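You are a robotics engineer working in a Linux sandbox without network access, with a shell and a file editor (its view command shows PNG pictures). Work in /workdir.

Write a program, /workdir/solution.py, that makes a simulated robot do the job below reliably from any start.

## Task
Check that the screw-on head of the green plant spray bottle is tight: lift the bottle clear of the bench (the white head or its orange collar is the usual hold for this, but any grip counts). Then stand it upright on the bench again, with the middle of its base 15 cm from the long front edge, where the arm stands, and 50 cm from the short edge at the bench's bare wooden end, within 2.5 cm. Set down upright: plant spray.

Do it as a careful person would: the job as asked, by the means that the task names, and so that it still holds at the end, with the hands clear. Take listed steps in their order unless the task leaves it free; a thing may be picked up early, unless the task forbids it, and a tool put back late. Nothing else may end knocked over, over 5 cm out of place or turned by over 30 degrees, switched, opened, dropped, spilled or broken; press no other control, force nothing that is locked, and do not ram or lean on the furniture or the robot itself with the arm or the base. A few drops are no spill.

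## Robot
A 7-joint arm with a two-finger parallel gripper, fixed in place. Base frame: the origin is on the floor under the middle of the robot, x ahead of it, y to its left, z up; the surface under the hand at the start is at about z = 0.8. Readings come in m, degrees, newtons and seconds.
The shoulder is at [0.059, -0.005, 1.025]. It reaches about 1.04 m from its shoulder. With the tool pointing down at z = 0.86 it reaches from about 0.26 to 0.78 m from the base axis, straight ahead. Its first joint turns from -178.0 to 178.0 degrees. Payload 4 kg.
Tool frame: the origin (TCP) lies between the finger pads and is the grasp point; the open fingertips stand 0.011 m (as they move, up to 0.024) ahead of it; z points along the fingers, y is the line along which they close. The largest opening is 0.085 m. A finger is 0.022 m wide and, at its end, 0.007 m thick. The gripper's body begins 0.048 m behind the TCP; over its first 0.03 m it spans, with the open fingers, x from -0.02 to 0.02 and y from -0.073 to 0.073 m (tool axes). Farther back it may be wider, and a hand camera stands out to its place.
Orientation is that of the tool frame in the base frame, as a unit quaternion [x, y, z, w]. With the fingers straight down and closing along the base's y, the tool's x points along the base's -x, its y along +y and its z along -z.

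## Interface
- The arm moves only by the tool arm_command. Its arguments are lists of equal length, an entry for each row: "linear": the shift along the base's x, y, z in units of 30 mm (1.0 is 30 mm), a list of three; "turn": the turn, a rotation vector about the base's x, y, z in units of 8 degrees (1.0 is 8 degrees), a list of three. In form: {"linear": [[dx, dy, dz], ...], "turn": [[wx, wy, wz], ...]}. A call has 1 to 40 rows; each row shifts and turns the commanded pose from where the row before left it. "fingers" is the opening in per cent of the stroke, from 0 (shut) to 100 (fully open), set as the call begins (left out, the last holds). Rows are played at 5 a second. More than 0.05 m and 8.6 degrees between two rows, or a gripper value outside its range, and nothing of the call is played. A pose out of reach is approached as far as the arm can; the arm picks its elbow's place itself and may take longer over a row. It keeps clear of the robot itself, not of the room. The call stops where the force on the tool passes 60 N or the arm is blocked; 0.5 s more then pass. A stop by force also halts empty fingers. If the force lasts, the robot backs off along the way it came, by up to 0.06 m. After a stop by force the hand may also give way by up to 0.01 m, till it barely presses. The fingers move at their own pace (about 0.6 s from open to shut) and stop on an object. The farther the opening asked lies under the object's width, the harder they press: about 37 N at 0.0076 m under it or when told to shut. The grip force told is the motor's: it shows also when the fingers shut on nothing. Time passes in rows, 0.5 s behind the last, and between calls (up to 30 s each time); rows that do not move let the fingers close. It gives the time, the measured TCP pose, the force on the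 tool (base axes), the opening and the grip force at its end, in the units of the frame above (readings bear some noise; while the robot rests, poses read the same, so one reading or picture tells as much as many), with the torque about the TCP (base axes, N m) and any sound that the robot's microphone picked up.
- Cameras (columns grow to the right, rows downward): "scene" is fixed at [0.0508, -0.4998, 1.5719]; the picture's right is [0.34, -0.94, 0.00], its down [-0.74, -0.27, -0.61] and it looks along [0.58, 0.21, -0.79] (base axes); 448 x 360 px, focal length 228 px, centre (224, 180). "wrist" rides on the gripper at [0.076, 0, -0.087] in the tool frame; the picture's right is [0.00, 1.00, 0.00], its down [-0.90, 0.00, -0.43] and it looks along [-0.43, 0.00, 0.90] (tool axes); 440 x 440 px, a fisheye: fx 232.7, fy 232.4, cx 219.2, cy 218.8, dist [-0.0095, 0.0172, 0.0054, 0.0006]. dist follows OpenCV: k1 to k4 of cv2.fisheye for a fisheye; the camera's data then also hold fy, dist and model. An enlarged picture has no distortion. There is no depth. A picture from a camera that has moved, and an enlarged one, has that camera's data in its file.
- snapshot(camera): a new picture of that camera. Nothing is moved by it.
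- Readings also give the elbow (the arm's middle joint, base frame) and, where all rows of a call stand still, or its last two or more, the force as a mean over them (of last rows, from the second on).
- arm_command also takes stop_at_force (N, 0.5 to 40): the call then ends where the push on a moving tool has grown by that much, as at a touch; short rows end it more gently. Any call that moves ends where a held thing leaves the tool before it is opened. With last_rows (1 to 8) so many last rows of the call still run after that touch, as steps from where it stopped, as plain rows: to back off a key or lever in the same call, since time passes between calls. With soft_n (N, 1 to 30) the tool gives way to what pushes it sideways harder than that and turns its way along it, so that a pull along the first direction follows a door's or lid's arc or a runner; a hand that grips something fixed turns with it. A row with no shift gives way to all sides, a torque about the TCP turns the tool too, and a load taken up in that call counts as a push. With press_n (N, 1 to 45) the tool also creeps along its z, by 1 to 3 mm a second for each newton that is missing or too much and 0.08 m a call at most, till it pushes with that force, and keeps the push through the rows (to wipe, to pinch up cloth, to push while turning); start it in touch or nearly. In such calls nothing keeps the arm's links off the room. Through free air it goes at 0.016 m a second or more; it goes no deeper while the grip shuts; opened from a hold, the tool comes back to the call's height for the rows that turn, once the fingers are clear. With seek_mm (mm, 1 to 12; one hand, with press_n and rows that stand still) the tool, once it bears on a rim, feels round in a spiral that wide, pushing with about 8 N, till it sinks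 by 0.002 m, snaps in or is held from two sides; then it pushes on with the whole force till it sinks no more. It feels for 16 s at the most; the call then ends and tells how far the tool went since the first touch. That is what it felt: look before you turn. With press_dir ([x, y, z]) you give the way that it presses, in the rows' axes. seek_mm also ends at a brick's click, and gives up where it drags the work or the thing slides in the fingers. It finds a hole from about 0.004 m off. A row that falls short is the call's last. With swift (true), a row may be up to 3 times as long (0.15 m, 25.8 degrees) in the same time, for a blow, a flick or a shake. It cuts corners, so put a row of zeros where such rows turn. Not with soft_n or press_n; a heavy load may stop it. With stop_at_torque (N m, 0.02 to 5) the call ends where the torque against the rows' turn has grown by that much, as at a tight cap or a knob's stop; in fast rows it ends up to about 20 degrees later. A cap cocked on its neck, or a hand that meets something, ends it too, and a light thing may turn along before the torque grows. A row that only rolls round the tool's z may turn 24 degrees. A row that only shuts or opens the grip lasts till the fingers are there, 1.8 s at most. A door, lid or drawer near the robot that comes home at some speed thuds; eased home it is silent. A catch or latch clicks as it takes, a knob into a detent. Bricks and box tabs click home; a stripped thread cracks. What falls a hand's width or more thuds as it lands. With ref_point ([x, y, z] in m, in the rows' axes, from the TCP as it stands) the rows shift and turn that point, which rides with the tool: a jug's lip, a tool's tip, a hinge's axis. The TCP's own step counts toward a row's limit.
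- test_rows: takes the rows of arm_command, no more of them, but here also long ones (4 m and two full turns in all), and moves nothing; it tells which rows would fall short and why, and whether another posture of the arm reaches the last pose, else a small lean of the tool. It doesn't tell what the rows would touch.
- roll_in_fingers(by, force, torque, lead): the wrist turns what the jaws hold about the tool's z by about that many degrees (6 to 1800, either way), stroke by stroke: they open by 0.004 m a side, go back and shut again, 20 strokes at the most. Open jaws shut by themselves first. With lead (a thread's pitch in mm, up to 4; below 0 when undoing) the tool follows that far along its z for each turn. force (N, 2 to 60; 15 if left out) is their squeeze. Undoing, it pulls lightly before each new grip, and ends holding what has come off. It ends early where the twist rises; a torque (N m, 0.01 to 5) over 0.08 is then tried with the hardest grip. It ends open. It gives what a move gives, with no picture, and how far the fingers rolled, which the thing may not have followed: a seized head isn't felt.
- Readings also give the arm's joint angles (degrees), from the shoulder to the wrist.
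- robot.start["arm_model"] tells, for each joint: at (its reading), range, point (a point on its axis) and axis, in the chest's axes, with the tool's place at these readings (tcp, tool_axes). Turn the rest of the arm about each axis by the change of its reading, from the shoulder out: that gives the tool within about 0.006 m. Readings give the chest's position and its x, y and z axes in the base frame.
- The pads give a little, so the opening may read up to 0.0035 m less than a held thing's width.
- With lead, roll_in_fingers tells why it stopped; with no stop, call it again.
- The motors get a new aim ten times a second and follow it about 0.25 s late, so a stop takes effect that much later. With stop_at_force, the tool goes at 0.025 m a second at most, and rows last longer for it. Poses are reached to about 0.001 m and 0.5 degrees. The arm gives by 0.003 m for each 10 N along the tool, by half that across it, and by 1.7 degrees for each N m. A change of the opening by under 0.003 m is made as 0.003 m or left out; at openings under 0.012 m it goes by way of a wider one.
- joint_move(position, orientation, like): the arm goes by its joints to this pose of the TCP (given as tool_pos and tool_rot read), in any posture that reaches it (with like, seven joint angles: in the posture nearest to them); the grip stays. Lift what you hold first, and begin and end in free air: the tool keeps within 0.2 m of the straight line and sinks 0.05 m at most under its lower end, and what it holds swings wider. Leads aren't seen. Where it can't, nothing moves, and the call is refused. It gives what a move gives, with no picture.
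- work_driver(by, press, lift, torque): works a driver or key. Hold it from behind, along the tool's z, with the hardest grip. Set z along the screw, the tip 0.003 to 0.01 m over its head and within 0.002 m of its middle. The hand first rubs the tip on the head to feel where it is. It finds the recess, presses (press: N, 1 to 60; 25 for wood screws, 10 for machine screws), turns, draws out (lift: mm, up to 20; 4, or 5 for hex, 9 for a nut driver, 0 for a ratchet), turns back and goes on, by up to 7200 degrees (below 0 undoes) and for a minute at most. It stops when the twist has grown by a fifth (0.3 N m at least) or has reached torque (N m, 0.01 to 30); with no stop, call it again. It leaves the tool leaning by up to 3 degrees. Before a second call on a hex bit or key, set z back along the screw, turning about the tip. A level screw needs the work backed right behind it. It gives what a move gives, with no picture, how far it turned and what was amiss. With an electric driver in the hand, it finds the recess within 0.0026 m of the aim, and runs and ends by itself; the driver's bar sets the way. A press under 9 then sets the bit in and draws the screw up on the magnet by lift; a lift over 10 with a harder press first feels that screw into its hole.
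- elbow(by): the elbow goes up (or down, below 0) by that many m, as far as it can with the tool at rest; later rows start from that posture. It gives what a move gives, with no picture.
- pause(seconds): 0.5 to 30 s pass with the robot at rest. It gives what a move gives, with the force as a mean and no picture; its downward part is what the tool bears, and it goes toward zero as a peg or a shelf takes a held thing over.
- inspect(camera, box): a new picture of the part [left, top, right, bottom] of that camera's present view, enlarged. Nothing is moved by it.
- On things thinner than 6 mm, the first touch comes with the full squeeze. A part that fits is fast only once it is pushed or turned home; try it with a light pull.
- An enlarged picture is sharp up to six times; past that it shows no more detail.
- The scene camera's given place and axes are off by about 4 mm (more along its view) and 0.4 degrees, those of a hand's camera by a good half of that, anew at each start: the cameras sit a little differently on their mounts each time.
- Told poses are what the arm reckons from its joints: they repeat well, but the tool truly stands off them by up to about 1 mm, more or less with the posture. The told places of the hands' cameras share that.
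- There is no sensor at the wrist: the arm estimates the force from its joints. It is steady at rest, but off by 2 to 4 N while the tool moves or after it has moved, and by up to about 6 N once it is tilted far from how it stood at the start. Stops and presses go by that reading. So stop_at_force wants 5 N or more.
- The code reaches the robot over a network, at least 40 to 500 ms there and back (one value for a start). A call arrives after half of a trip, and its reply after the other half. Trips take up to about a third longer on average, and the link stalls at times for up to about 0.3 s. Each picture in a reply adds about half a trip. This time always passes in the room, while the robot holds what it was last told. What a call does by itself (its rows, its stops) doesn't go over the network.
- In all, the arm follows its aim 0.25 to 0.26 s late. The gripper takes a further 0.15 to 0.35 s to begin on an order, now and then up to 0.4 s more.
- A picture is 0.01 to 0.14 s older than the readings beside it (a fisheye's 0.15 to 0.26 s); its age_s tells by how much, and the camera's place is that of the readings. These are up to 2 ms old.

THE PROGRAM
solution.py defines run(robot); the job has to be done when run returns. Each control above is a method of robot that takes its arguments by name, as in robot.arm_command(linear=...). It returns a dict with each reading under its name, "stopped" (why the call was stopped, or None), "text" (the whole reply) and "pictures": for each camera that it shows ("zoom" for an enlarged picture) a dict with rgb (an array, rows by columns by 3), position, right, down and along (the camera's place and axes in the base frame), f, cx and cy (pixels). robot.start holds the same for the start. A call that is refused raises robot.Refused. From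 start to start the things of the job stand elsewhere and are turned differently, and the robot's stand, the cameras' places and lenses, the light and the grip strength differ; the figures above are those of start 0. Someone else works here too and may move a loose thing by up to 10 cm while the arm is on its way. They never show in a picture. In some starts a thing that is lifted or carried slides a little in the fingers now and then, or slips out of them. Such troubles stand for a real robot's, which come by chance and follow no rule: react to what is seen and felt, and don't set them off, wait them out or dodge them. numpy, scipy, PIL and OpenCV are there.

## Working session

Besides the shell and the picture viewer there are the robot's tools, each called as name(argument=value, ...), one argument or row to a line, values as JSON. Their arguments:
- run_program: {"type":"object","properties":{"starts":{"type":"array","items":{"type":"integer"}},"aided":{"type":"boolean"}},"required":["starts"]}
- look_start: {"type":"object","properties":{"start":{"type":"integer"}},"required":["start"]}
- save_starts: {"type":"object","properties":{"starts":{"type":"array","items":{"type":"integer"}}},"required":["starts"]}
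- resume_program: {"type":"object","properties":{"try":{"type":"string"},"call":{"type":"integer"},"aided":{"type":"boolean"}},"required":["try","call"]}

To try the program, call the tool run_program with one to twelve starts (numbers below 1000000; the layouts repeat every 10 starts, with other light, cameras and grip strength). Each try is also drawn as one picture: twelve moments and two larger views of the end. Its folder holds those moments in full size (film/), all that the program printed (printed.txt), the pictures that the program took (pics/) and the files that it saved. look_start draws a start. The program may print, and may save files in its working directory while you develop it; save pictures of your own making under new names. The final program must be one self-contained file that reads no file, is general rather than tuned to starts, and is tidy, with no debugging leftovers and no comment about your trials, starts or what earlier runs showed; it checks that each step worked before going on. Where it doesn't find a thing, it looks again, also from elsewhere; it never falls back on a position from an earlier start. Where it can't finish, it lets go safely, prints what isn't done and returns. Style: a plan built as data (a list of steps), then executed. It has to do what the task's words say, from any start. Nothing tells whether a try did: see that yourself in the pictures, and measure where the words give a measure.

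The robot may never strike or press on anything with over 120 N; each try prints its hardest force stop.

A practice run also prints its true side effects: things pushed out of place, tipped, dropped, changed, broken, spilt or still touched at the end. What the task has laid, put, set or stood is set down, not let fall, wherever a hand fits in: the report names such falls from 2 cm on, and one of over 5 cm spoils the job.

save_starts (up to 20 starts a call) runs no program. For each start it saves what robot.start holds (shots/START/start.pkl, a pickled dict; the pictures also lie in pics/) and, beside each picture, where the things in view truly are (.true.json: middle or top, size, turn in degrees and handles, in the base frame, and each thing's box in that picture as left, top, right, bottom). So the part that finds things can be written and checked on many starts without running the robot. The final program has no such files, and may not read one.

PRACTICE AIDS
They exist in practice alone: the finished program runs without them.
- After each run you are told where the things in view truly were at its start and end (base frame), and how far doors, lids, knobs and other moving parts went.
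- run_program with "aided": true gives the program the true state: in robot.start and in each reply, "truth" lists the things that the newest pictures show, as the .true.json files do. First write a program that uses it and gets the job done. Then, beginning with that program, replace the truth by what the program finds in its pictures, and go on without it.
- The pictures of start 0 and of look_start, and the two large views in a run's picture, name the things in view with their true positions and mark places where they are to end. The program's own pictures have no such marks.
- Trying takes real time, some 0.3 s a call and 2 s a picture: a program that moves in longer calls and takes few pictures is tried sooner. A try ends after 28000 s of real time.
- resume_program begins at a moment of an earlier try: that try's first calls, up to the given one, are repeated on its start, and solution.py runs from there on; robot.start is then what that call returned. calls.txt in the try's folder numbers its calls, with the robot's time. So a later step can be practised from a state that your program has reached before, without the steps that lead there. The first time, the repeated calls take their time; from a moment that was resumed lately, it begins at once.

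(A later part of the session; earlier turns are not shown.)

```bash
cd /workdir && wc -l dev/main.py dev/wrap.py && cat dev/main.py
```

```text
  619 dev/main.py
   52 dev/wrap.py
  671 total
"""Lift the green plant spray bottle and stand it at a measured place on the bench.

The hand camera measures the bench's corner and fits a model of the bottle to its pictures.
The level hand takes the neck right under the orange collar, so that the collar comes to
rest on the fingers if the bottle slides. PLAN, at the end of the file, lists the steps.
"""
from collections import namedtuple

import cv2
import numpy as np
from scipy.optimize import minimize
from scipy.spatial.transform import Rotation as Rot

# The job. Lengths are in m and angles in degrees, unless said otherwise.
BENCH_Z = 0.8
FROM_FRONT, FROM_END = 0.15, 0.50
TOLERANCE = 0.025
LIFT, CARRY = 0.07, 0.03

# The hold.
NECK_HEIGHT = 0.151
NECK_WIDTHS = (0.023, 0.031)
STAND_OFF = 0.12
FREE_Z = 1.16

# The arm.
SHOULDER = np.array([0.06, 0.0, 1.025])
UPPER_ARM, FOREARM, HAND = 0.421, 0.314, 0.310
STROKE = 0.085
WRIST_DOWN, WRIST_LEVEL = 1, -1

# Where the hand looks from: place of the TCP, heading, and pitch up from straight down.
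CORNER_VIEWS = [((0.55, 0.27, 1.22), 75, 32), ((0.50, 0.38, 1.25), 55, 28), ((0.42, 0.50, 1.20), 50, 35),
                ((0.50, 0.10, 1.28), 60, 40)]
BOTTLE_VIEWS = [((0.36, -0.10, 1.24), 0, 42), ((0.45, 0.15, 1.25), -30, 38), ((0.40, -0.35, 1.24), -20, 38),
                ((0.45, -0.15, 1.25), 45, 38), ((0.55, -0.10, 1.25), 0, 35)]
GATE = ((0.56, -0.22, 1.20), 15, 75)

UP = np.array([0.0, 0.0, 1.0])


class Trouble(Exception):
    """A step did not work out."""


# ---------------------------------------------------------------- geometry

def wrap(angle):
    return (angle + 180) % 360 - 180


def unit(heading):
    return np.array([np.cos(np.radians(heading)), np.sin(np.radians(heading)), 0.0])


def heading_of(vector):
    return np.degrees(np.arctan2(vector[1], vector[0]))


def ramp(value, zero, one):
    return np.clip((value - zero) / (one - zero), 0, 1)


def hand(heading, pitch=90):
    """The tool's orientation with its camera on top; pitch 0 points down and 90 is level."""
    return Rot.from_euler("ZYZ", [heading, 180 - pitch, 180], degrees=True)


def posture(position, turn, wrist):
    """Joint angles that reach a pose with the elbow up and the wrist bent the given way."""
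    def angle(a, b, opposite):
        return np.degrees(np.arccos(np.clip((a * a + b * b - opposite * opposite) / (2 * a * b), -1, 1)))

    reach = position - HAND * turn.apply(UP) - SHOULDER
    far = np.linalg.norm(reach)
    swing = heading_of(reach)
    lean = np.degrees(np.arccos(reach[2] / far)) - angle(UPPER_ARM, far, FOREARM)
    elbow = 180 - angle(UPPER_ARM, FOREARM, far)
    forearm = Rot.from_euler("ZY", [swing, lean + elbow], degrees=True)
    twist, bend, roll = (forearm.inv() * turn).as_euler("ZYZ", degrees=True)
    flip = 0 if wrist == WRIST_DOWN else 180
    return np.array([swing, lean, 0.0, elbow, wrap(flip - twist), wrist * bend, wrap(flip + 180 - roll)])


def slack(position, turn):
    """How far the tightest joint is from its useful range's end, with the hand about level."""
    _, lean, _, elbow, twist, bend, roll = np.abs(posture(position, turn, WRIST_LEVEL))
    return min(105 - lean, elbow - 8, 143 - elbow, 170 - twist, 116 - bend, bend - 10, 170 - roll)


# ---------------------------------------------------------------- cameras

def project(pic, points):
    """Pixels of base-frame points in a picture of the hand's fisheye."""
    x, y, z = np.array([pic["right"], pic["down"], pic["along"]]) @ (points - pic["position"]).T
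    radius = np.maximum(np.hypot(x, y), 1e-9)
    angle = np.arctan2(radius, z)
    scale = angle * np.polyval([*pic["dist"][::-1], 1.0], angle * angle) / radius
    return np.stack([pic["cx"] + pic["f"] * x * scale, pic["cy"] + pic["fy"] * y * scale], -1)


def on_level(pic, pixels, height):
    """Where the rays of these pixels meet the level plane at this height."""
    x, y = (pixels[..., 0] - pic["cx"]) / pic["f"], (pixels[..., 1] - pic["cy"]) / pic["fy"]
    radius = angle = np.maximum(np.hypot(x, y), 1e-9)
    for _ in range(6):
        angle = radius / np.polyval([*pic["dist"][::-1], 1.0], angle * angle)
    rays = np.stack([x * np.sin(angle) / radius, y * np.sin(angle) / radius, np.cos(angle)], -1)
    rays = rays @ np.array([pic["right"], pic["down"], pic["along"]])
    return (pic["position"] + rays * (height - pic["position"][2]) / np.minimum(rays[..., 2:], -1e-3))[..., :2]


def colours(pic):
    """Hue, saturation and value, with the colour cast taken out by the gripper's grey palm."""
    rgb = pic["rgb"].astype(np.float32) / 255
    palm = np.median(cv2.blur(rgb[395:425, 205:235], (5, 5)).reshape(-1, 3), 0) + 0.02
    rgb *= np.clip(palm.mean() / palm, 0.85, 1.18)
    return cv2.split(cv2.cvtColor(cv2.GaussianBlur(rgb, (0, 0), 0.6), cv2.COLOR_RGB2HSV))


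# ---------------------------------------------------------------- seeing the bench

def bare_wood(pic, darkest):
    """Mask of the bench's top: the largest light, warm area."""
    hue, sat, val = colours(pic)
    warm = (hue > 8) & (hue < 63) & (sat > 0.16) & (sat < 0.62)
    level = np.percentile(val[warm], 70) if warm.any() else 1.0
    mask = ((warm & (val > darkest * level)) | (pic["rgb"][..., 0] > 245)).astype(np.uint8)
    count, labels, stats, _ = cv2.connectedComponentsWithStats(cv2.morphologyEx(mask, cv2.MORPH_OPEN, np.ones((3, 3))))
    return (labels == 1 + np.argmax(stats[1:, cv2.CC_STAT_AREA])).astype(np.uint8) if count > 1 else None


def straight_edge(points, inward, lengths, headings):
    """The longest straight part of an outline that faces one of these ways: (normal, its points)."""
    longest, best = 0.25, None
    for heading in headings:
        normal = unit(heading)[:2]
        facing = inward @ normal > 0.8
        if facing.any():
            depth = points @ normal
            depth -= depth[facing].min()
            votes = np.convolve(np.bincount(np.round(depth[facing] / 0.003).astype(int), lengths[facing]), np.ones(3))
            if votes.max() > longest:
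                longest, best = votes.max(), (normal, facing & (np.abs(depth - (votes.argmax() - 1) * 0.003) < 0.006))
    if best is None:
        return None
    normal, edge = best[0], points[best[1]]
    fitted = np.linalg.svd(edge - edge.mean(0), full_matrices=False)[2][1]
    return fitted * np.sign(fitted @ normal), edge


def asked_place(pic, wood):
    """The asked place, measured from the front edge and the bare end; None without a square corner."""
    outline = max(cv2.findContours(wood, cv2.RETR_EXTERNAL, cv2.CHAIN_APPROX_NONE)[0], key=len)[:, 0]
    points = on_level(pic, outline, BENCH_Z)
    chords = np.roll(points, -4, 0) - np.roll(points, 4, 0)
    spans = np.maximum(np.linalg.norm(chords, axis=1), 1e-6)
    near = np.linalg.norm(points - pic["position"][:2], axis=1) < 1.0
    outline = points[near], (chords[:, ::-1] * [-1, 1] / spans[:, None])[near], spans[near] / 8
    front = straight_edge(*outline, np.arange(-30, 30, 0.5))
    end = front and straight_edge(*outline, heading_of(front[0]) - 90 + np.arange(-2, 2.1, 0.5))
    if end is None:
        return None
    normals = np.array([front[0], end[0]])
    offsets = np.array([np.mean(edge @ normal) for normal, edge in (front, end)])
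    corner = np.linalg.solve(normals, offsets)
    gap = max(np.linalg.norm(edge - corner, axis=1).min() for _, edge in (front, end))
    if gap > 0.04 or abs(front[0] @ end[0]) > np.sin(np.radians(1.5)):
        return None
    return np.append(np.linalg.solve(normals, offsets + [FROM_FRONT, FROM_END]), BENCH_Z)


def freest_spot(pic, wood, place):
    """The place itself, or a spot well within the tolerance that leaves more room to other things."""
    taken = on_level(pic, np.argwhere(wood == 0)[:, ::-1], BENCH_Z)
    spots = [place] + [place + far * unit(heading) for far in (0.006, 0.012) for heading in range(0, 360, 30)]
    return max(spots, key=lambda spot: min(np.linalg.norm(taken - spot[:2], axis=1).min(), 0.05))


# ---------------------------------------------------------------- seeing the bottle

def ovals(*levels):
    """Corners of a stack of ovals, each (height, half length, half width) in mm."""
    t = np.linspace(0, 2 * np.pi, 20, endpoint=False)
    return np.vstack([np.c_[a * np.cos(t), b * np.sin(t), np.full_like(t, z)] for z, a, b in levels]) / 1000


def slab(half_width, *outline):
    """Corners of a flat part with this outline of (forward, height) in mm."""
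    return np.array([(x, y, z) for x, z in outline for y in (-half_width, half_width)]) / 1000


# The bottle as convex parts (colour, height of its layer, corners): x to the nozzle, z up from the base.
GREEN, ORANGE, WHITE = 1, 2, 3
PARTS = [
    (GREEN, 0.060, ovals((0, 38, 24), (5, 40.5, 26), (78, 40.5, 26), (88, 38.5, 25), (100, 32.5, 22.5), (120, 22, 17.5))),
    (GREEN, 0.130, ovals((120, 22, 17.5), (139, 13.6, 13.6))),
    (GREEN, 0.152, ovals((139, 13.4, 13.4), (164, 13.4, 13.4))),
    (ORANGE, 0.173, ovals((164, 16.2, 16.2), (182, 16.2, 16.2))),
    (ORANGE, 0.173, slab(5, (37.5, 158), (44, 158), (46.5, 176), (39, 177))),
    (ORANGE, 0.189, ovals((182, 10.6, 10.6), (195, 10.6, 10.6))),
    (ORANGE, 0.189, slab(5, (39, 177), (46.5, 176), (40, 203), (31, 201))),
    (WHITE, 0.189, slab(11, (-40, 188), (-37, 183), (-32, 182), (-17, 194), (-38, 194))),
    (WHITE, 0.210, slab(11, (-38, 194), (10, 195), (43, 205), (43, 225), (-22, 222), (-31, 216))),
    (ORANGE, 0.210, slab(8, (43.5, 207), (57, 207), (57, 223), (43.5, 223))),
]
CORNERS = np.vstack([corners for _, _, corners in PARTS])
PART_STARTS = np.cumsum([len(corners) for _, _, corners in PARTS])[:-1]
PART_PLACES = np.array([(corners[:, 0].mean(), layer) for _, layer, corners in PARTS])

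# What a fit may change, of shifts along and turns about the base frame's x, y and z.
ON_BENCH, UPRIGHT, ANY_POSE = [0, 1, 5], [0, 1, 2, 5], [0, 1, 2, 3, 4, 5]


class Bottle(namedtuple("Bottle", "neck turn")):
    """A pose of the bottle: the middle of its neck and its orientation."""

    @property
    def base(self):
        return self.neck - NECK_HEIGHT * self.turn.apply(UP)

    @property
    def nozzle(self):
        return heading_of(self.turn.apply([1, 0, 0]))

    @property
    def tilt(self):
        return np.degrees(np.arccos(np.clip(self.turn.apply(UP)[2], -1, 1)))


class View:
    """A picture of the hand camera, as evidence for and against the bottle's colours."""

    def __init__(self, pic):
        self.pic = pic
        hue, sat, val = colours(pic)
        green = ramp(hue, 42, 62) * ramp(hue, 175, 155) * ramp(sat, 0.18, 0.34) * ramp(val, 0.9, 0.75) * ramp(val, 0.05, 0.1)
        green = cv2.morphologyEx(green, cv2.MORPH_CLOSE, cv2.getStructuringElement(cv2.MORPH_ELLIPSE, (9, 9))) - 0.5
        orange = ramp(hue, 16, 23) * ramp(hue, 52, 44) * ramp(sat, 0.48, 0.68) * ramp(val, 0.12, 0.22) - 0.5
        # Dark grey low in the picture may be the gripper, which tells nothing of what it hides.
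        unhidden = np.maximum(ramp(sat, 0.12, 0.24), ramp(val, 0.6, 0.8)) * ramp(val, 0.08, 0.14)
        unhidden[:245] = 1
        self.evidence = {GREEN: np.maximum(green * unhidden, green), ORANGE: 2 * orange * unhidden}

    def covered(self, bottle):
        """For each colour, the evidence at the pixels where this pose would show it."""
        turn, base = bottle.turn.as_matrix(), bottle.base
        pixels = np.round(project(self.pic, CORNERS @ turn.T + base) * 16).astype(np.int32)
        parts = np.split(pixels, PART_STARTS)
        gaps = np.abs(PART_PLACES - ((self.pic["position"] - base) @ turn)[[0, 2]])
        drawn = np.zeros(self.pic["rgb"].shape[:2], np.uint8)
        for i in np.lexsort((-gaps[:, 0], -gaps[:, 1])):
            cv2.fillConvexPoly(drawn, cv2.convexHull(parts[i]), PARTS[i][0], shift=4)
        left, top, width, height = cv2.boundingRect(drawn)
        box = np.s_[top:top + height, left:left + width]
        return [values[box][drawn[box] == colour] for colour, values in self.evidence.items()]

    def score(self, bottle):
        return float(sum(values.sum() for values in self.covered(bottle)))

    def shows(self, bottle):
        """Whether both the green and the orange are mostly where this pose puts them."""
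        green, orange = (values.clip(0).sum() / max(np.abs(values).sum(), 10) for values in self.covered(bottle))
        return green > 0.6 and orange > 0.35

    def fit(self, bottle, free, step=0.004, calls=400):
        """The pose near this one that suits the picture best."""
        sizes = step * np.array([1, 1, 1, 10, 10, 30])

        def changed(by):
            change = np.zeros(6)
            change[free] = by * sizes[free]
            return Bottle(bottle.neck + change[:3], Rot.from_rotvec(change[3:]) * bottle.turn)

        simplex = np.vstack([np.zeros(len(free)), np.eye(len(free))])
        best = minimize(lambda by: -self.score(changed(by)), simplex[0], method="Nelder-Mead",
                        options={"initial_simplex": simplex, "maxfev": calls, "xatol": 0.04, "fatol": np.inf})
        return changed(best.x)

    def green_spots(self, height):
        """Places on a level plane of the green patches that have about the bottle's size."""
        _, _, stats, middles = cv2.connectedComponentsWithStats((self.evidence[GREEN] > 0.25).astype(np.uint8))
        spots = []
        for i in 1 + np.argsort(-stats[1:, cv2.CC_STAT_AREA]):
            spot = np.append(on_level(self.pic, middles[i], height), height)
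            area = stats[i, cv2.CC_STAT_AREA] * (np.linalg.norm(spot - self.pic["position"]) / self.pic["f"]) ** 2
            if 0.0005 < area < 0.025 and np.linalg.norm(spot - SHOULDER) < 1.05:
                spots.append(spot)
        return spots[:5]

    def standing_bottle(self):
        """The bottle standing anywhere on the bench, or None."""
        found = []
        for spot in self.green_spots(BENCH_Z + 0.07):
            neck = np.append(spot[:2], BENCH_Z + NECK_HEIGHT)
            rough = [self.fit(Bottle(neck, Rot.from_euler("z", nozzle, degrees=True)), ON_BENCH, 0.01, 40)
                     for nozzle in range(0, 360, 45)]
            found += [self.fit(bottle, ON_BENCH) for bottle in sorted(rough, key=self.score)[-3:]]
        return max(filter(self.shows, found), key=self.score, default=None)


# ---------------------------------------------------------------- moving

class Arm:
    """The robot's controls, with its last reading."""

    def __init__(self, robot):
        self.robot = robot
        self.state = robot.start

    @property
    def position(self):
        return np.array(self.state["tool_pos"])

    @property
    def turn(self):
        return Rot.from_quat(self.state["tool_rot"])

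    @property
    def heading(self):
        return heading_of(self.turn.apply([0, 1, 0])) + 90

    def picture(self):
        return self.robot.snapshot(camera="wrist")["pictures"]["wrist"]

    def fingers(self, opening):
        still = [[0, 0, 0]] * 5
        self.state = self.robot.arm_command(linear=still, turn=still, fingers=100 * opening / STROKE)
        return self.state["width"]

    def glide(self, position, turn=None, speed=0.18, **options):
        """Go straight towards a pose, easing in and out; tells whether the hand got there."""
        turn = self.turn if turn is None else turn
        shift = position - self.position
        spin = (turn * self.turn.inv()).as_rotvec(degrees=True)
        rows = int(np.ceil(np.pi / 2 * max(np.linalg.norm(shift) * 5 / speed, np.linalg.norm(spin) / 7.5, 1)))
        shares = np.append(np.diff(-np.cos(np.linspace(0, np.pi, rows + 1)) / 2), 0)[:, None]
        for part in np.array_split(shares, -(-len(shares) // 40)):
            self.state = self.robot.arm_command(linear=(part * shift / 0.03).tolist(), turn=(part * spin / 8).tolist(), **options)
            if self.state["stopped"]:
                return False
        return np.linalg.norm(position - self.position) < 0.005 and (turn * self.turn.inv()).magnitude() < 0.05

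    def move(self, position, turn=None, **options):
        if not self.glide(position, turn, **options):
            raise Trouble(f"the hand stopped short of {np.round(position, 3)}: {self.state['stopped'] or 'out of reach'}")

    def swing(self, position, turn, wrist):
        """Go by the joints, elbow up, through free air; tells whether the robot found a way."""
        try:
            self.state = self.robot.joint_move(position=list(position), orientation=turn.as_quat().tolist(),
                                               like=posture(position, turn, wrist).tolist())
        except self.robot.Refused:
            return False
        return np.linalg.norm(position - self.position) < 0.01

    def travel(self, position, heading, pitch, wrist):
        """Swing to a pose high over the bench, by way of the gate pose if need be."""
        goal = np.array(position), hand(heading, pitch), wrist
        gate = np.array(GATE[0]), hand(*GATE[1:]), WRIST_LEVEL
        return self.swing(*goal) or (self.swing(*gate) and self.swing(*goal))

    def rise(self):
        """Bring the hand up into free air, drawing it in where the arm is stretched."""
        for inward in (0.0, 0.08, 0.08):
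            if self.position[2] > FREE_Z - 0.02:
                return
            self.glide(np.append(self.position[:2], FREE_Z) - inward * unit(heading_of(self.position)))
        if self.position[2] < FREE_Z - 0.05:
            raise Trouble("the hand cannot rise")


def choose_heading(bottle):
    """A heading for the level hand that the arm reaches with ease and that spares the trigger."""
    def merit(heading):
        off = abs(wrap(bottle.nozzle - heading))
        back = bottle.neck - STAND_OFF * unit(heading)
        room = min(slack(back, hand(heading)), slack(bottle.neck, hand(heading)),
                   slack(bottle.neck + LIFT * UP, hand(heading)), slack(np.append(back[:2], FREE_Z), hand(heading, 70)))
        if off > 105 or room < 0:
            return -np.inf
        return min(room, 10) - np.interp(off, [35, 50, 65, 80], [0, 4, 4, 2]) - 0.02 * abs(abs(heading) - 55)

    heading = max(range(-80, 81, 5), key=merit)
    if merit(heading) == -np.inf:
        raise Trouble("the bottle's neck is out of reach")
    return heading


def choose_way(start, heading, goal):
    """Poses (place, heading) from here to over the goal, turning so that the arm is never cramped."""
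    legs = max(1, int(np.ceil(np.linalg.norm(goal - start) / 0.15)))

    def way(last, haste, count):
        return [(start + (goal - start) * share, heading + (last - heading) * min(1, haste * share))
                for share in np.linspace(0, 1, count + 1)[1:]]

    def merit(option):
        last = option[0]
        poses = way(*option, 10) + [(goal - CARRY * UP - STAND_OFF * unit(last), last)]
        return min(10, *(slack(place, hand(turn)) for place, turn in poses)) - 0.04 * abs(last - heading) - 0.01 * option[1]

    return way(*max(((last, haste) for last in (heading, *range(-80, 81, 10)) for haste in (1, 2, 4)), key=merit), legs)


# ---------------------------------------------------------------- the steps

class Job:
    """What is known of the job so far, and the steps that do it."""

    def __init__(self, robot):
        self.arm = Arm(robot)
        self.place = self.spot = None
        self.bottle = None
        self.opening = None
        self.held = None
        self.lifted = False

    def measure_place(self):
        self.arm.rise()
        for view in CORNER_VIEWS:
            if not self.arm.travel(*view, WRIST_DOWN):
                continue
            pic = self.arm.picture()
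            for darkest in (0.62, 0.48, 0.75):
                wood = bare_wood(pic, darkest)
                self.place = None if wood is None else asked_place(pic, wood)
                if self.place is not None:
                    self.spot = freest_spot(pic, wood, self.place)
                    return
        raise Trouble("the corner at the bench's bare end was not seen")

    def find_bottle(self):
        self.arm.rise()
        for view in BOTTLE_VIEWS:
            if self.arm.travel(*view, WRIST_DOWN):
                self.bottle = View(self.arm.picture()).standing_bottle()
                if self.bottle:
                    return
        raise Trouble("the bottle was not seen standing on the bench")

    def look_again(self):
        """Find the bottle afresh from where the hand is; tells how far it is from where it was."""
        view = View(self.arm.picture())
        seen = view.standing_bottle()
        if seen is None:
            raise Trouble("the bottle is no longer in sight")
        closer = view.fit(seen, UPRIGHT)
        seen = Bottle(np.append(closer.neck[:2], seen.neck[2]), closer.turn) if self.arm.position[2] < 1.0 else seen
        moved = max(np.linalg.norm(seen.neck - self.bottle.neck), 0.001 * abs(wrap(seen.nozzle - self.bottle.nozzle)))
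        self.bottle = seen
        return moved

    def come_down(self):
        """Bring the level hand to the stand-off in front of the neck, watching the bottle on the way."""
        for _ in range(4):
            heading = choose_heading(self.bottle)
            back = self.bottle.neck - STAND_OFF * unit(heading)
            self.arm.rise()
            if not self.arm.travel(np.append(back[:2], FREE_Z), heading, 70, WRIST_LEVEL):
                raise Trouble("the arm found no way to the bottle")
            if self.look_again() > 0.025:
                continue
            for height, pitch in ((0.11, 80), (0.0, 90)):
                self.arm.move(self.bottle.neck - STAND_OFF * unit(heading) + height * UP, hand(heading, pitch))
                if self.look_again() > 0.025:
                    break
            else:
                return
        raise Trouble("the bottle does not stay in one place")

    def take_hold(self):
        arm, heading = self.arm, self.arm.heading
        self.opening = 0.060 if abs(wrap(self.bottle.nozzle - heading)) < 42 else 0.043
        arm.fingers(self.opening)
        for _ in range(3):
            arm.move(self.bottle.neck - 0.055 * unit(heading), hand(heading), speed=0.1)
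            moved = self.look_again()
            if moved > 0.02:
                raise Trouble("the bottle was moved")
            if moved < 0.004:
                break
        arm.move(self.bottle.neck, hand(heading), speed=0.05)
        self.held = self.in_hand(self.bottle)
        if self.held is None or np.any(np.abs(self.held.neck[1:]) > [0.007, 0.011]):
            self.held = None
            raise Trouble("the neck is not between the fingers")
        if not NECK_WIDTHS[0] < arm.fingers(0) < NECK_WIDTHS[1]:
            self.held = None
            raise Trouble("the fingers did not shut on the neck")
        self.check_hold()

    def in_hand(self, guess):
        """The bottle's pose in the tool frame, from a new picture; None if it is not there."""
        view = View(self.arm.picture())
        seen = view.fit(view.fit(guess, UPRIGHT), ANY_POSE, 0.002)
        back = self.arm.turn.inv()
        return Bottle(back.apply(seen.neck - self.arm.position), back * seen.turn) if view.shows(seen) else None

    def carried(self):
        """The held bottle's pose in the base frame."""
        return Bottle(self.arm.position + self.arm.turn.apply(self.held.neck), self.arm.turn * self.held.turn)

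    def check_hold(self):
        """Feel and see that the bottle is still in the fingers, and note how it sits there."""
        if self.arm.state["width"] < 0.008:
            self.held = None
            raise Trouble("the bottle slipped out of the fingers")
        seen = self.in_hand(self.carried())
        if seen is None:
            raise Trouble("the bottle is not seen in the fingers")
        self.held = seen
        if seen.neck[2] > 0.013 or seen.neck[0] < -0.01 or self.carried().tilt > 8:
            raise Trouble("the bottle has slid in the fingers")

    def carry_to(self, position, turn=None, speed=0.1):
        arrived = self.arm.glide(position, turn, speed)
        self.check_hold()
        if not arrived:
            raise Trouble(f"the carrying hand stopped short: {self.arm.state['stopped'] or 'out of reach'}")

    def lift(self):
        self.carry_to(self.arm.position + (CARRY if self.lifted else LIFT) * UP, speed=0.06)
        if self.carried().base[2] < BENCH_Z + 0.015:
            raise Trouble("the bottle did not come clear of the bench")
        self.lifted = True

    def carry(self):
        height = BENCH_Z + NECK_HEIGHT + CARRY
        start = np.append(self.arm.position[:2], height)
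        if self.arm.position[2] > height + 0.005:
            self.carry_to(start, speed=0.06)
        for place, heading in choose_way(start, self.arm.heading, np.append(self.spot[:2], height)):
            self.carry_to(place, hand(heading))

    def lower(self):
        """Lower the held bottle straight down until the bench is felt under it."""
        arm = self.arm
        for _ in range(3):
            air = self.carried().neck[2] - NECK_HEIGHT - BENCH_Z
            if air > 0.014:
                arm.glide(arm.position - (air - 0.01) * UP, speed=0.025, stop_at_force=9)
                air = self.carried().neck[2] - NECK_HEIGHT - BENCH_Z
            rows = int(np.clip(air + 0.012, 0.006, 0.03) / 0.0015)
            arm.state = arm.robot.arm_command(linear=[[0, 0, -0.05]] * rows, turn=[[0, 0, 0]] * rows, stop_at_force=7)
            if arm.state["stopped"] and self.carried().neck[2] - NECK_HEIGHT < BENCH_Z + 0.006:
                return
        raise Trouble("the bench was not felt under the bottle")

    def set_down(self):
        bottle = self.carried()
        foot = bottle.base if bottle.tilt > 3 else bottle.neck
        self.carry_to(self.arm.position + np.append((self.spot - foot)[:2], 0), speed=0.05)
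        self.lower()

    def let_go(self):
        """Open, drop the fingers clear of the collar and draw them straight back."""
        arm, heading = self.arm, self.arm.heading
        if self.held:
            self.bottle, self.held = self.carried(), None
        arm.fingers(self.opening)
        if arm.position[2] > BENCH_Z + NECK_HEIGHT + 0.002:
            arm.glide(np.append(arm.position[:2], BENCH_Z + NECK_HEIGHT), speed=0.04, stop_at_force=10)
        start = arm.position
        arm.glide(start - STAND_OFF * unit(heading), speed=0.08)
        if np.linalg.norm(arm.position - start) < 0.05:
            raise Trouble("the hand could not draw back")
        self.opening = None

    def check_result(self):
        self.look_again()
        view = View(self.arm.picture())
        tilt = view.fit(self.bottle, ANY_POSE).tilt
        error = np.linalg.norm((self.bottle.base - self.place)[:2])
        if tilt > 5 or np.linalg.norm((self.bottle.base - self.spot)[:2]) > 0.012 or error > 0.7 * TOLERANCE:
            raise Trouble(f"the bottle stands {1000 * error:.0f} mm from its place, tilted by {tilt:.0f} degrees")
        print(f"Done: the bottle was lifted and stands upright {1000 * error:.0f} mm from its measured place.")

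    def make_safe(self):
        """Put down what is held and get the fingers away from the bottle."""
        for action in ([self.lower] if self.held else []) + ([self.let_go] if self.opening else []):
            try:
                action()
            except (Trouble, self.arm.robot.Refused) as trouble:
                print(f"While letting go: {trouble}.")


Step = namedtuple("Step", "name action retry_from")
PLAN = [
    Step("measure the place", Job.measure_place, "measure the place"),
    Step("find the bottle", Job.find_bottle, "find the bottle"),
    Step("come down in front of it", Job.come_down, "find the bottle"),
    Step("take it under the collar", Job.take_hold, "find the bottle"),
    Step("lift it clear of the bench", Job.lift, "find the bottle"),
    Step("carry it to its place", Job.carry, "find the bottle"),
    Step("set it down", Job.set_down, "find the bottle"),
    Step("let go", Job.let_go, "find the bottle"),
    Step("check how it stands", Job.check_result, "find the bottle"),
]
RETRIES = 6


def run(robot):
    job = Job(robot)
    names = [step.name for step in PLAN]
    index = troubles = 0
    while index < len(PLAN):
        step = PLAN[index]
        try:
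            step.action(job)
            index += 1
        except (Trouble, robot.Refused) as trouble:
            print(f"Could not {step.name}: {trouble}.")
            job.make_safe()
            troubles += 1
            if troubles > RETRIES:
                print("Not done: " + ", ".join(names[index:]) + ".")
                return
            index = names.index(step.retry_from)
```

```bash
cd /workdir && cat dev/wrap.py && ls runs | tail -30
```

```text
# ======== development logging (not part of the final program) ========
import pickle as _pk, time as _tm
_run = run
class _Spy:
    def __init__(s, robot):
        s.r = robot; s.start = robot.start; s.Refused = robot.Refused; s.log = []; s.out = open('out.txt', 'w'); s.state = robot.start; s.tag = ''; s.truth = {}
    def pr(s, *a): print(*a, file=s.out, flush=True)
    def __getattr__(s, name):
        def call(**kw):
            try: r = getattr(s.r, name)(**kw)
            except s.Refused as e:
                s.pr('REFUSED', name, e, np.round(kw.get('position', 0), 3)); raise
            if 'tool_pos' in r:
                s.state = r
                extra = {k: r[k] for k in r if k not in s.start and k not in ('mean force', "joints allow a turn about the tool's z of") and not k.startswith('stopped')}
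                s.pr(name[:5], r['time_s'], r['tool_pos'], 'F', np.round(r.get('mean force') or r['wrist_force'], 1), 'w', r['width'], 'q', np.round(r['joint angles']).astype(int).tolist(), (r['stopped'] or '')[:90], extra or '')
            else:
                th = {t['name']: t for t in r.get('truth', [])}; s.truth = th
                s.log.append(dict(tag=s.tag, pic=list(r['pictures'].values())[0], truth=th, state={k: v for k, v in s.state.items() if k != 'pictures'}))
                b = th.get('plant spray')
                s.pr('   look', len(s.log) - 1, b and (b['centre'], b['yaw'], b['tilt'], b['foot_top_z']), th.get('plant spray trigger', {}).get('now', ''))
            return r
        return call
def run(robot):
    spy = _Spy(robot)
    def err(b):
        t = spy.truth.get('plant spray')
        s = f'neck {np.round(b.neck,4)} noz {b.nozzle:.0f} tilt {b.tilt:.1f}'
        if t:
            n = np.array(t['centre']) - 0.008 * unit(t['yaw'] + 180) + UP * (NECK_HEIGHT - 0.1125)
            s += f' ERR {np.round((b.neck-n)*1000,1)} {wrap(b.nozzle-t["yaw"]-180):.0f}'
        return s
    def wrapstep(st):
        def act(job):
            spy.tag = st.name[:12]; spy.pr('==', st.name)
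            try: st.action(job)
            except Trouble as e:
                spy.pr('TROUBLE', e); raise
            if st.name.startswith('measure'): spy.pr('PLACE', job.place.round(4), job.spot.round(4))
        return st._replace(action=act)
    PLAN[:] = [wrapstep(s) for s in PLAN]
    la, ih = Job.look_again, Job.in_hand
    def look_again(j, *a, **k):
        m = la(j, *a, **k); spy.pr('      seen', err(j.bottle), 'MOVED' if m > 0.02 else '', round(m, 4)); return m
    def in_hand(j, *a, **k):
        h = ih(j, *a, **k)
        spy.pr('      held', h and (np.round(h.neck * 1000, 1).tolist(), err(Bottle(j.arm.position + j.arm.turn.apply(h.neck), j.arm.turn * h.turn)))); return h
    Job.look_again, Job.in_hand = look_again, in_hand
    try: _run(spy)
    finally: _pk.dump(spy.log, open('log.pkl', 'wb'))
002_start5
003_start2
004_start7
005_start0
006_start0
006_start2
006_start6
007_start1
007_start10
007_start12
007_start13
007_start14
007_start15
007_start3
007_start4
007_start5
007_start7
007_start8
007_start9
008_start1
008_start14
008_start4
```

run_program(
  starts=[20,21,22,23],
  aided=true,
)

```text
start 20: the program ran to its end; ended at 96 s after 42 calls; force stops 0; side effects: none; picture: runs/009_start20/film.png
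truly, at the start (base frame, m): plant spray middle [0.586, -0.362, 0.912], turned -90.0 degrees; bench front top [0.545, -0.24, 0.8], turned -90.0 degrees; plant spray trigger middle [0.586, -0.331, 0.98], turned to -0.0 degrees (shut 0.0, open 20.0)
truly, at the end (base frame, m): plant spray middle [0.562, 0.302, 0.912], turned -23.0 degrees; bench front top [0.545, -0.24, 0.8], turned -90.0 degrees; plant spray trigger middle [0.534, 0.314, 0.98], turned to -0.0 degrees (shut 0.0, open 20.0); flat-nose pliers middle [0.552, 0.493, 0.807], turned -90.0 degrees; pliers handle middle [0.585, 0.502, 0.806], turned to 14.0 degrees (shut 0.0, open 14.0); front clamp screw middle [0.708, 0.46, 0.823], turned to 0.0 degrees (shut 0.0, open 1440.0); front clamp jaw middle [0.76, 0.46, 0.821], slid to 0.0 (shut 0.0, open 0.012); blue mini drawer middle [0.948, 0.206, 0.938], slid to -0.0 (shut 0.0, open 0.088); mini drawer tower middle [0.948, 0.212, 0.919], turned -90.0 degrees; red mini drawer middle [0.948, 0.206, 0.996], slid to 0.0 (shut 0.0, open 0.088); green mini drawer middle [0.948, 0.206, 0.88], slid to -0.0 (shut 0.0, open 0.088)
truly, parts that move: plant spray trigger turns from 0 (shut) to 20 (open) degrees: -0 at the start, -0 to -0 on the way, -0 at the end; red mini drawer slides from 0 (shut) to 88 (open) mm: 0 at the start, 0 to 0 on the way, 0 at the end; blue mini drawer slides from 0 (shut) to 88 (open) mm: -0 at the start, -0 to -0 on the way, -0 at the end; green mini drawer slides from 0 (shut) to 88 (open) mm: -0 at the start, -0 to -0 on the way, -0 at the end; pink mini drawer slides from 0 (shut) to 88 (open) mm: -0 at the start, -0 to -0 on the way, -0 at the end; front clamp screw turns from 0 (shut) to 1440 (open) degrees: 0 at the start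, 0 to 0 on the way, 0 at the end; pliers handle turns from 0 (shut) to 14 (open) degrees: 14 at the start, 14 to 14 on the way, 14 at the end; front clamp jaw slides from 0 (shut) to 12 (open) mm: 0 at the start, 0 to 0 on the way, 0 at the end
Done: the bottle was lifted and stands upright 2 mm from its measured place.

start 21: the program ran to its end; ended at 86 s after 41 calls; force stops 0; side effects: none; picture: runs/009_start21/film.png
truly, at the start (base frame, m): plant spray middle [0.549, -0.254, 0.912], turned -90.0 degrees; bench front top [0.595, -0.29, 0.8], turned -90.0 degrees; flat-nose pliers middle [0.602, 0.393, 0.807], turned -90.0 degrees; pliers handle middle [0.635, 0.402, 0.806], turned to 14.0 degrees (shut 0.0, open 14.0); front clamp screw middle [0.758, 0.41, 0.823], turned to 0.0 degrees (shut 0.0, open 1440.0); front clamp jaw middle [0.81, 0.41, 0.821], slid to 0.0 (shut 0.0, open 0.012)
truly, at the end (base frame, m): plant spray middle [0.615, 0.247, 0.912], turned -36.0 degrees; bench front top [0.595, -0.29, 0.8], turned -90.0 degrees; plant spray trigger middle [0.59, 0.265, 0.98], turned to -0.0 degrees (shut 0.0, open 20.0); flat-nose pliers middle [0.602, 0.393, 0.807], turned -90.0 degrees; pliers handle middle [0.635, 0.402, 0.806], turned to 14.0 degrees (shut 0.0, open 14.0); front clamp screw middle [0.758, 0.41, 0.823], turned to 0.0 degrees (shut 0.0, open 1440.0); front clamp jaw middle [0.81, 0.41, 0.821], slid to 0.0 (shut 0.0, open 0.012); blue mini drawer middle [0.998, 0.156, 0.938], slid to -0.0 (shut 0.0, open 0.088); mini drawer tower middle [0.998, 0.162, 0.919], turned -90.0 degrees; red mini drawer middle [0.998, 0.156, 0.996], slid to 0.0 (shut 0.0, open 0.088); green mini drawer middle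 [0.998, 0.156, 0.88], slid to -0.0 (shut 0.0, open 0.088)
truly, parts that move: pliers handle turns from 0 (shut) to 14 (open) degrees: 14 at the start, 14 to 14 on the way, 14 at the end; front clamp screw turns from 0 (shut) to 1440 (open) degrees: 0 at the start, 0 to 0 on the way, 0 at the end; front clamp jaw slides from 0 (shut) to 12 (open) mm: 0 at the start, 0 to 0 on the way, 0 at the end; plant spray trigger turns from 0 (shut) to 20 (open) degrees: -0 at the start, -0 to -0 on the way, -0 at the end; red mini drawer slides from 0 (shut) to 88 (open) mm: 0 at the start, 0 to 0 on the way, 0 at the end; blue mini drawer slides from 0 (shut) to 88 (open) mm: -0 at the start, -0 to -0 on the way, -0 at the end; green mini drawer slides from 0 (shut) to 88 (open) mm: -0 at the start, -0 to -0 on the way, -0 at the end; pink mini drawer slides from 0 (shut) to 88 (open) mm: -0 at the start, -0 to -0 on the way, -0 at the end
Done: the bottle was lifted and stands upright 5 mm from its measured place.

start 22: the program ran to its end; ended at 90 s after 38 calls; force stops 0; side effects: none; picture: runs/009_start22/film.png
truly, at the start (base frame, m): plant spray middle [0.468, -0.087, 0.912], turned -90.0 degrees; bench front top [0.545, -0.29, 0.8], turned -90.0 degrees; plant spray trigger middle [0.468, -0.056, 0.98], turned to -0.0 degrees (shut 0.0, open 20.0)
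truly, at the end (base frame, m): plant spray middle [0.568, 0.254, 0.912], turned -89.0 degrees; plant spray trigger middle [0.567, 0.285, 0.98], turned to -0.0 degrees (shut 0.0, open 20.0); flat-nose pliers middle [0.552, 0.441, 0.807], turned -90.0 degrees; pliers handle middle [0.585, 0.45, 0.806], turned to 14.0 degrees (shut 0.0, open 14.0); front clamp screw middle [0.708, 0.41, 0.823], turned to 0.0 degrees (shut 0.0, open 1440.0); front clamp jaw middle [0.76, 0.41, 0.821], slid to 0.0 (shut 0.0, open 0.012); blue mini drawer middle [0.948, 0.156, 0.938], slid to -0.0 (shut 0.0, open 0.088); mini drawer tower middle [0.948, 0.162, 0.919], turned -90.0 degrees; red mini drawer middle [0.948, 0.156, 0.996], slid to 0.0 (shut 0.0, open 0.088); green mini drawer middle [0.948, 0.156, 0.88], slid to -0.0 (shut 0.0, open 0.088)
truly, parts that move: plant spray trigger turns from 0 (shut) to 20 (open) degrees: -0 at the start, -0 to -0 on the way, -0 at the end; front clamp screw turns from 0 (shut) to 1440 (open) degrees: 0 at the start, 0 to 0 on the way, 0 at the end; pliers handle turns from 0 (shut) to 14 (open) degrees: 14 at the start, 14 to 14 on the way, 14 at the end; front clamp jaw slides from 0 (shut) to 12 (open) mm: 0 at the start, 0 to 0 on the way, 0 at the end; red mini drawer slides from 0 (shut) to 88 (open) mm: 0 at the start, 0 to 0 on the way, 0 at the end; blue mini drawer slides from 0 (shut) to 88 (open) mm: -0 at the start, -0 to -0 on the way, -0 at the end; green mini drawer slides from 0 (shut) to 88 (open) mm: -0 at the start, -0 to -0 on the way, -0 at the end; pink mini drawer slides from 0 (shut) to 88 (open) mm: -0 at the start, -0 to -0 on the way, -0 at the end
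Done: the bottle was lifted and stands upright 3 mm from its measured place.

start 23: the program ran to its end; ended at 99 s after 41 calls; force stops 0; side effects: none; picture: runs/009_start23/film.png
truly, at the start (base frame, m): plant spray middle [0.617, -0.225, 0.912], turned -90.0 degrees; bench front top [0.545, -0.29, 0.8], turned -90.0 degrees; plant spray trigger middle [0.617, -0.194, 0.98], turned to -0.0 degrees (shut 0.0, open 20.0)
truly, at the end (base frame, m): plant spray middle [0.562, 0.253, 0.912], turned -38.0 degrees; plant spray trigger middle [0.538, 0.272, 0.98], turned to -0.0 degrees (shut 0.0, open 20.0); front clamp screw middle [0.708, 0.41, 0.823], turned to 0.0 degrees (shut 0.0, open 1440.0); front clamp jaw middle [0.76, 0.41, 0.821], slid to 0.0 (shut 0.0, open 0.012); flat-nose pliers middle [0.63, 0.51, 0.807], turned -90.0 degrees; pliers handle middle [0.663, 0.519, 0.806], turned to 14.0 degrees (shut 0.0, open 14.0); blue mini drawer middle [0.948, 0.156, 0.938], slid to -0.0 (shut 0.0, open 0.088); mini drawer tower middle [0.948, 0.162, 0.919], turned -90.0 degrees; red mini drawer middle [0.948, 0.156, 0.996], slid to 0.0 (shut 0.0, open 0.088); green mini drawer middle [0.948, 0.156, 0.88], slid to -0.0 (shut 0.0, open 0.088)
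truly, parts that move: plant spray trigger turns from 0 (shut) to 20 (open) degrees: -0 at the start, -0 to -0 on the way, -0 at the end; front clamp screw turns from 0 (shut) to 1440 (open) degrees: 0 at the start, 0 to 0 on the way, 0 at the end; red mini drawer slides from 0 (shut) to 88 (open) mm: 0 at the start, 0 to 0 on the way, 0 at the end; blue mini drawer slides from 0 (shut) to 88 (open) mm: -0 at the start, -0 to -0 on the way, -0 at the end; green mini drawer slides from 0 (shut) to 88 (open) mm: -0 at the start, -0 to -0 on the way, -0 at the end; pink mini drawer slides from 0 (shut) to 88 (open) mm: -0 at the start, -0 to -0 on the way, -0 at the end; front clamp jaw slides from 0 (shut) to 12 (open) mm: 0 at the start, 0 to 0 on the way, 0 at the end; pliers handle turns from 0 (shut) to 14 (open) degrees: 14 at the start, 14 to 14 on the way, 14 at the end
Done: the bottle was lifted and stands upright 2 mm from its measured place.
```

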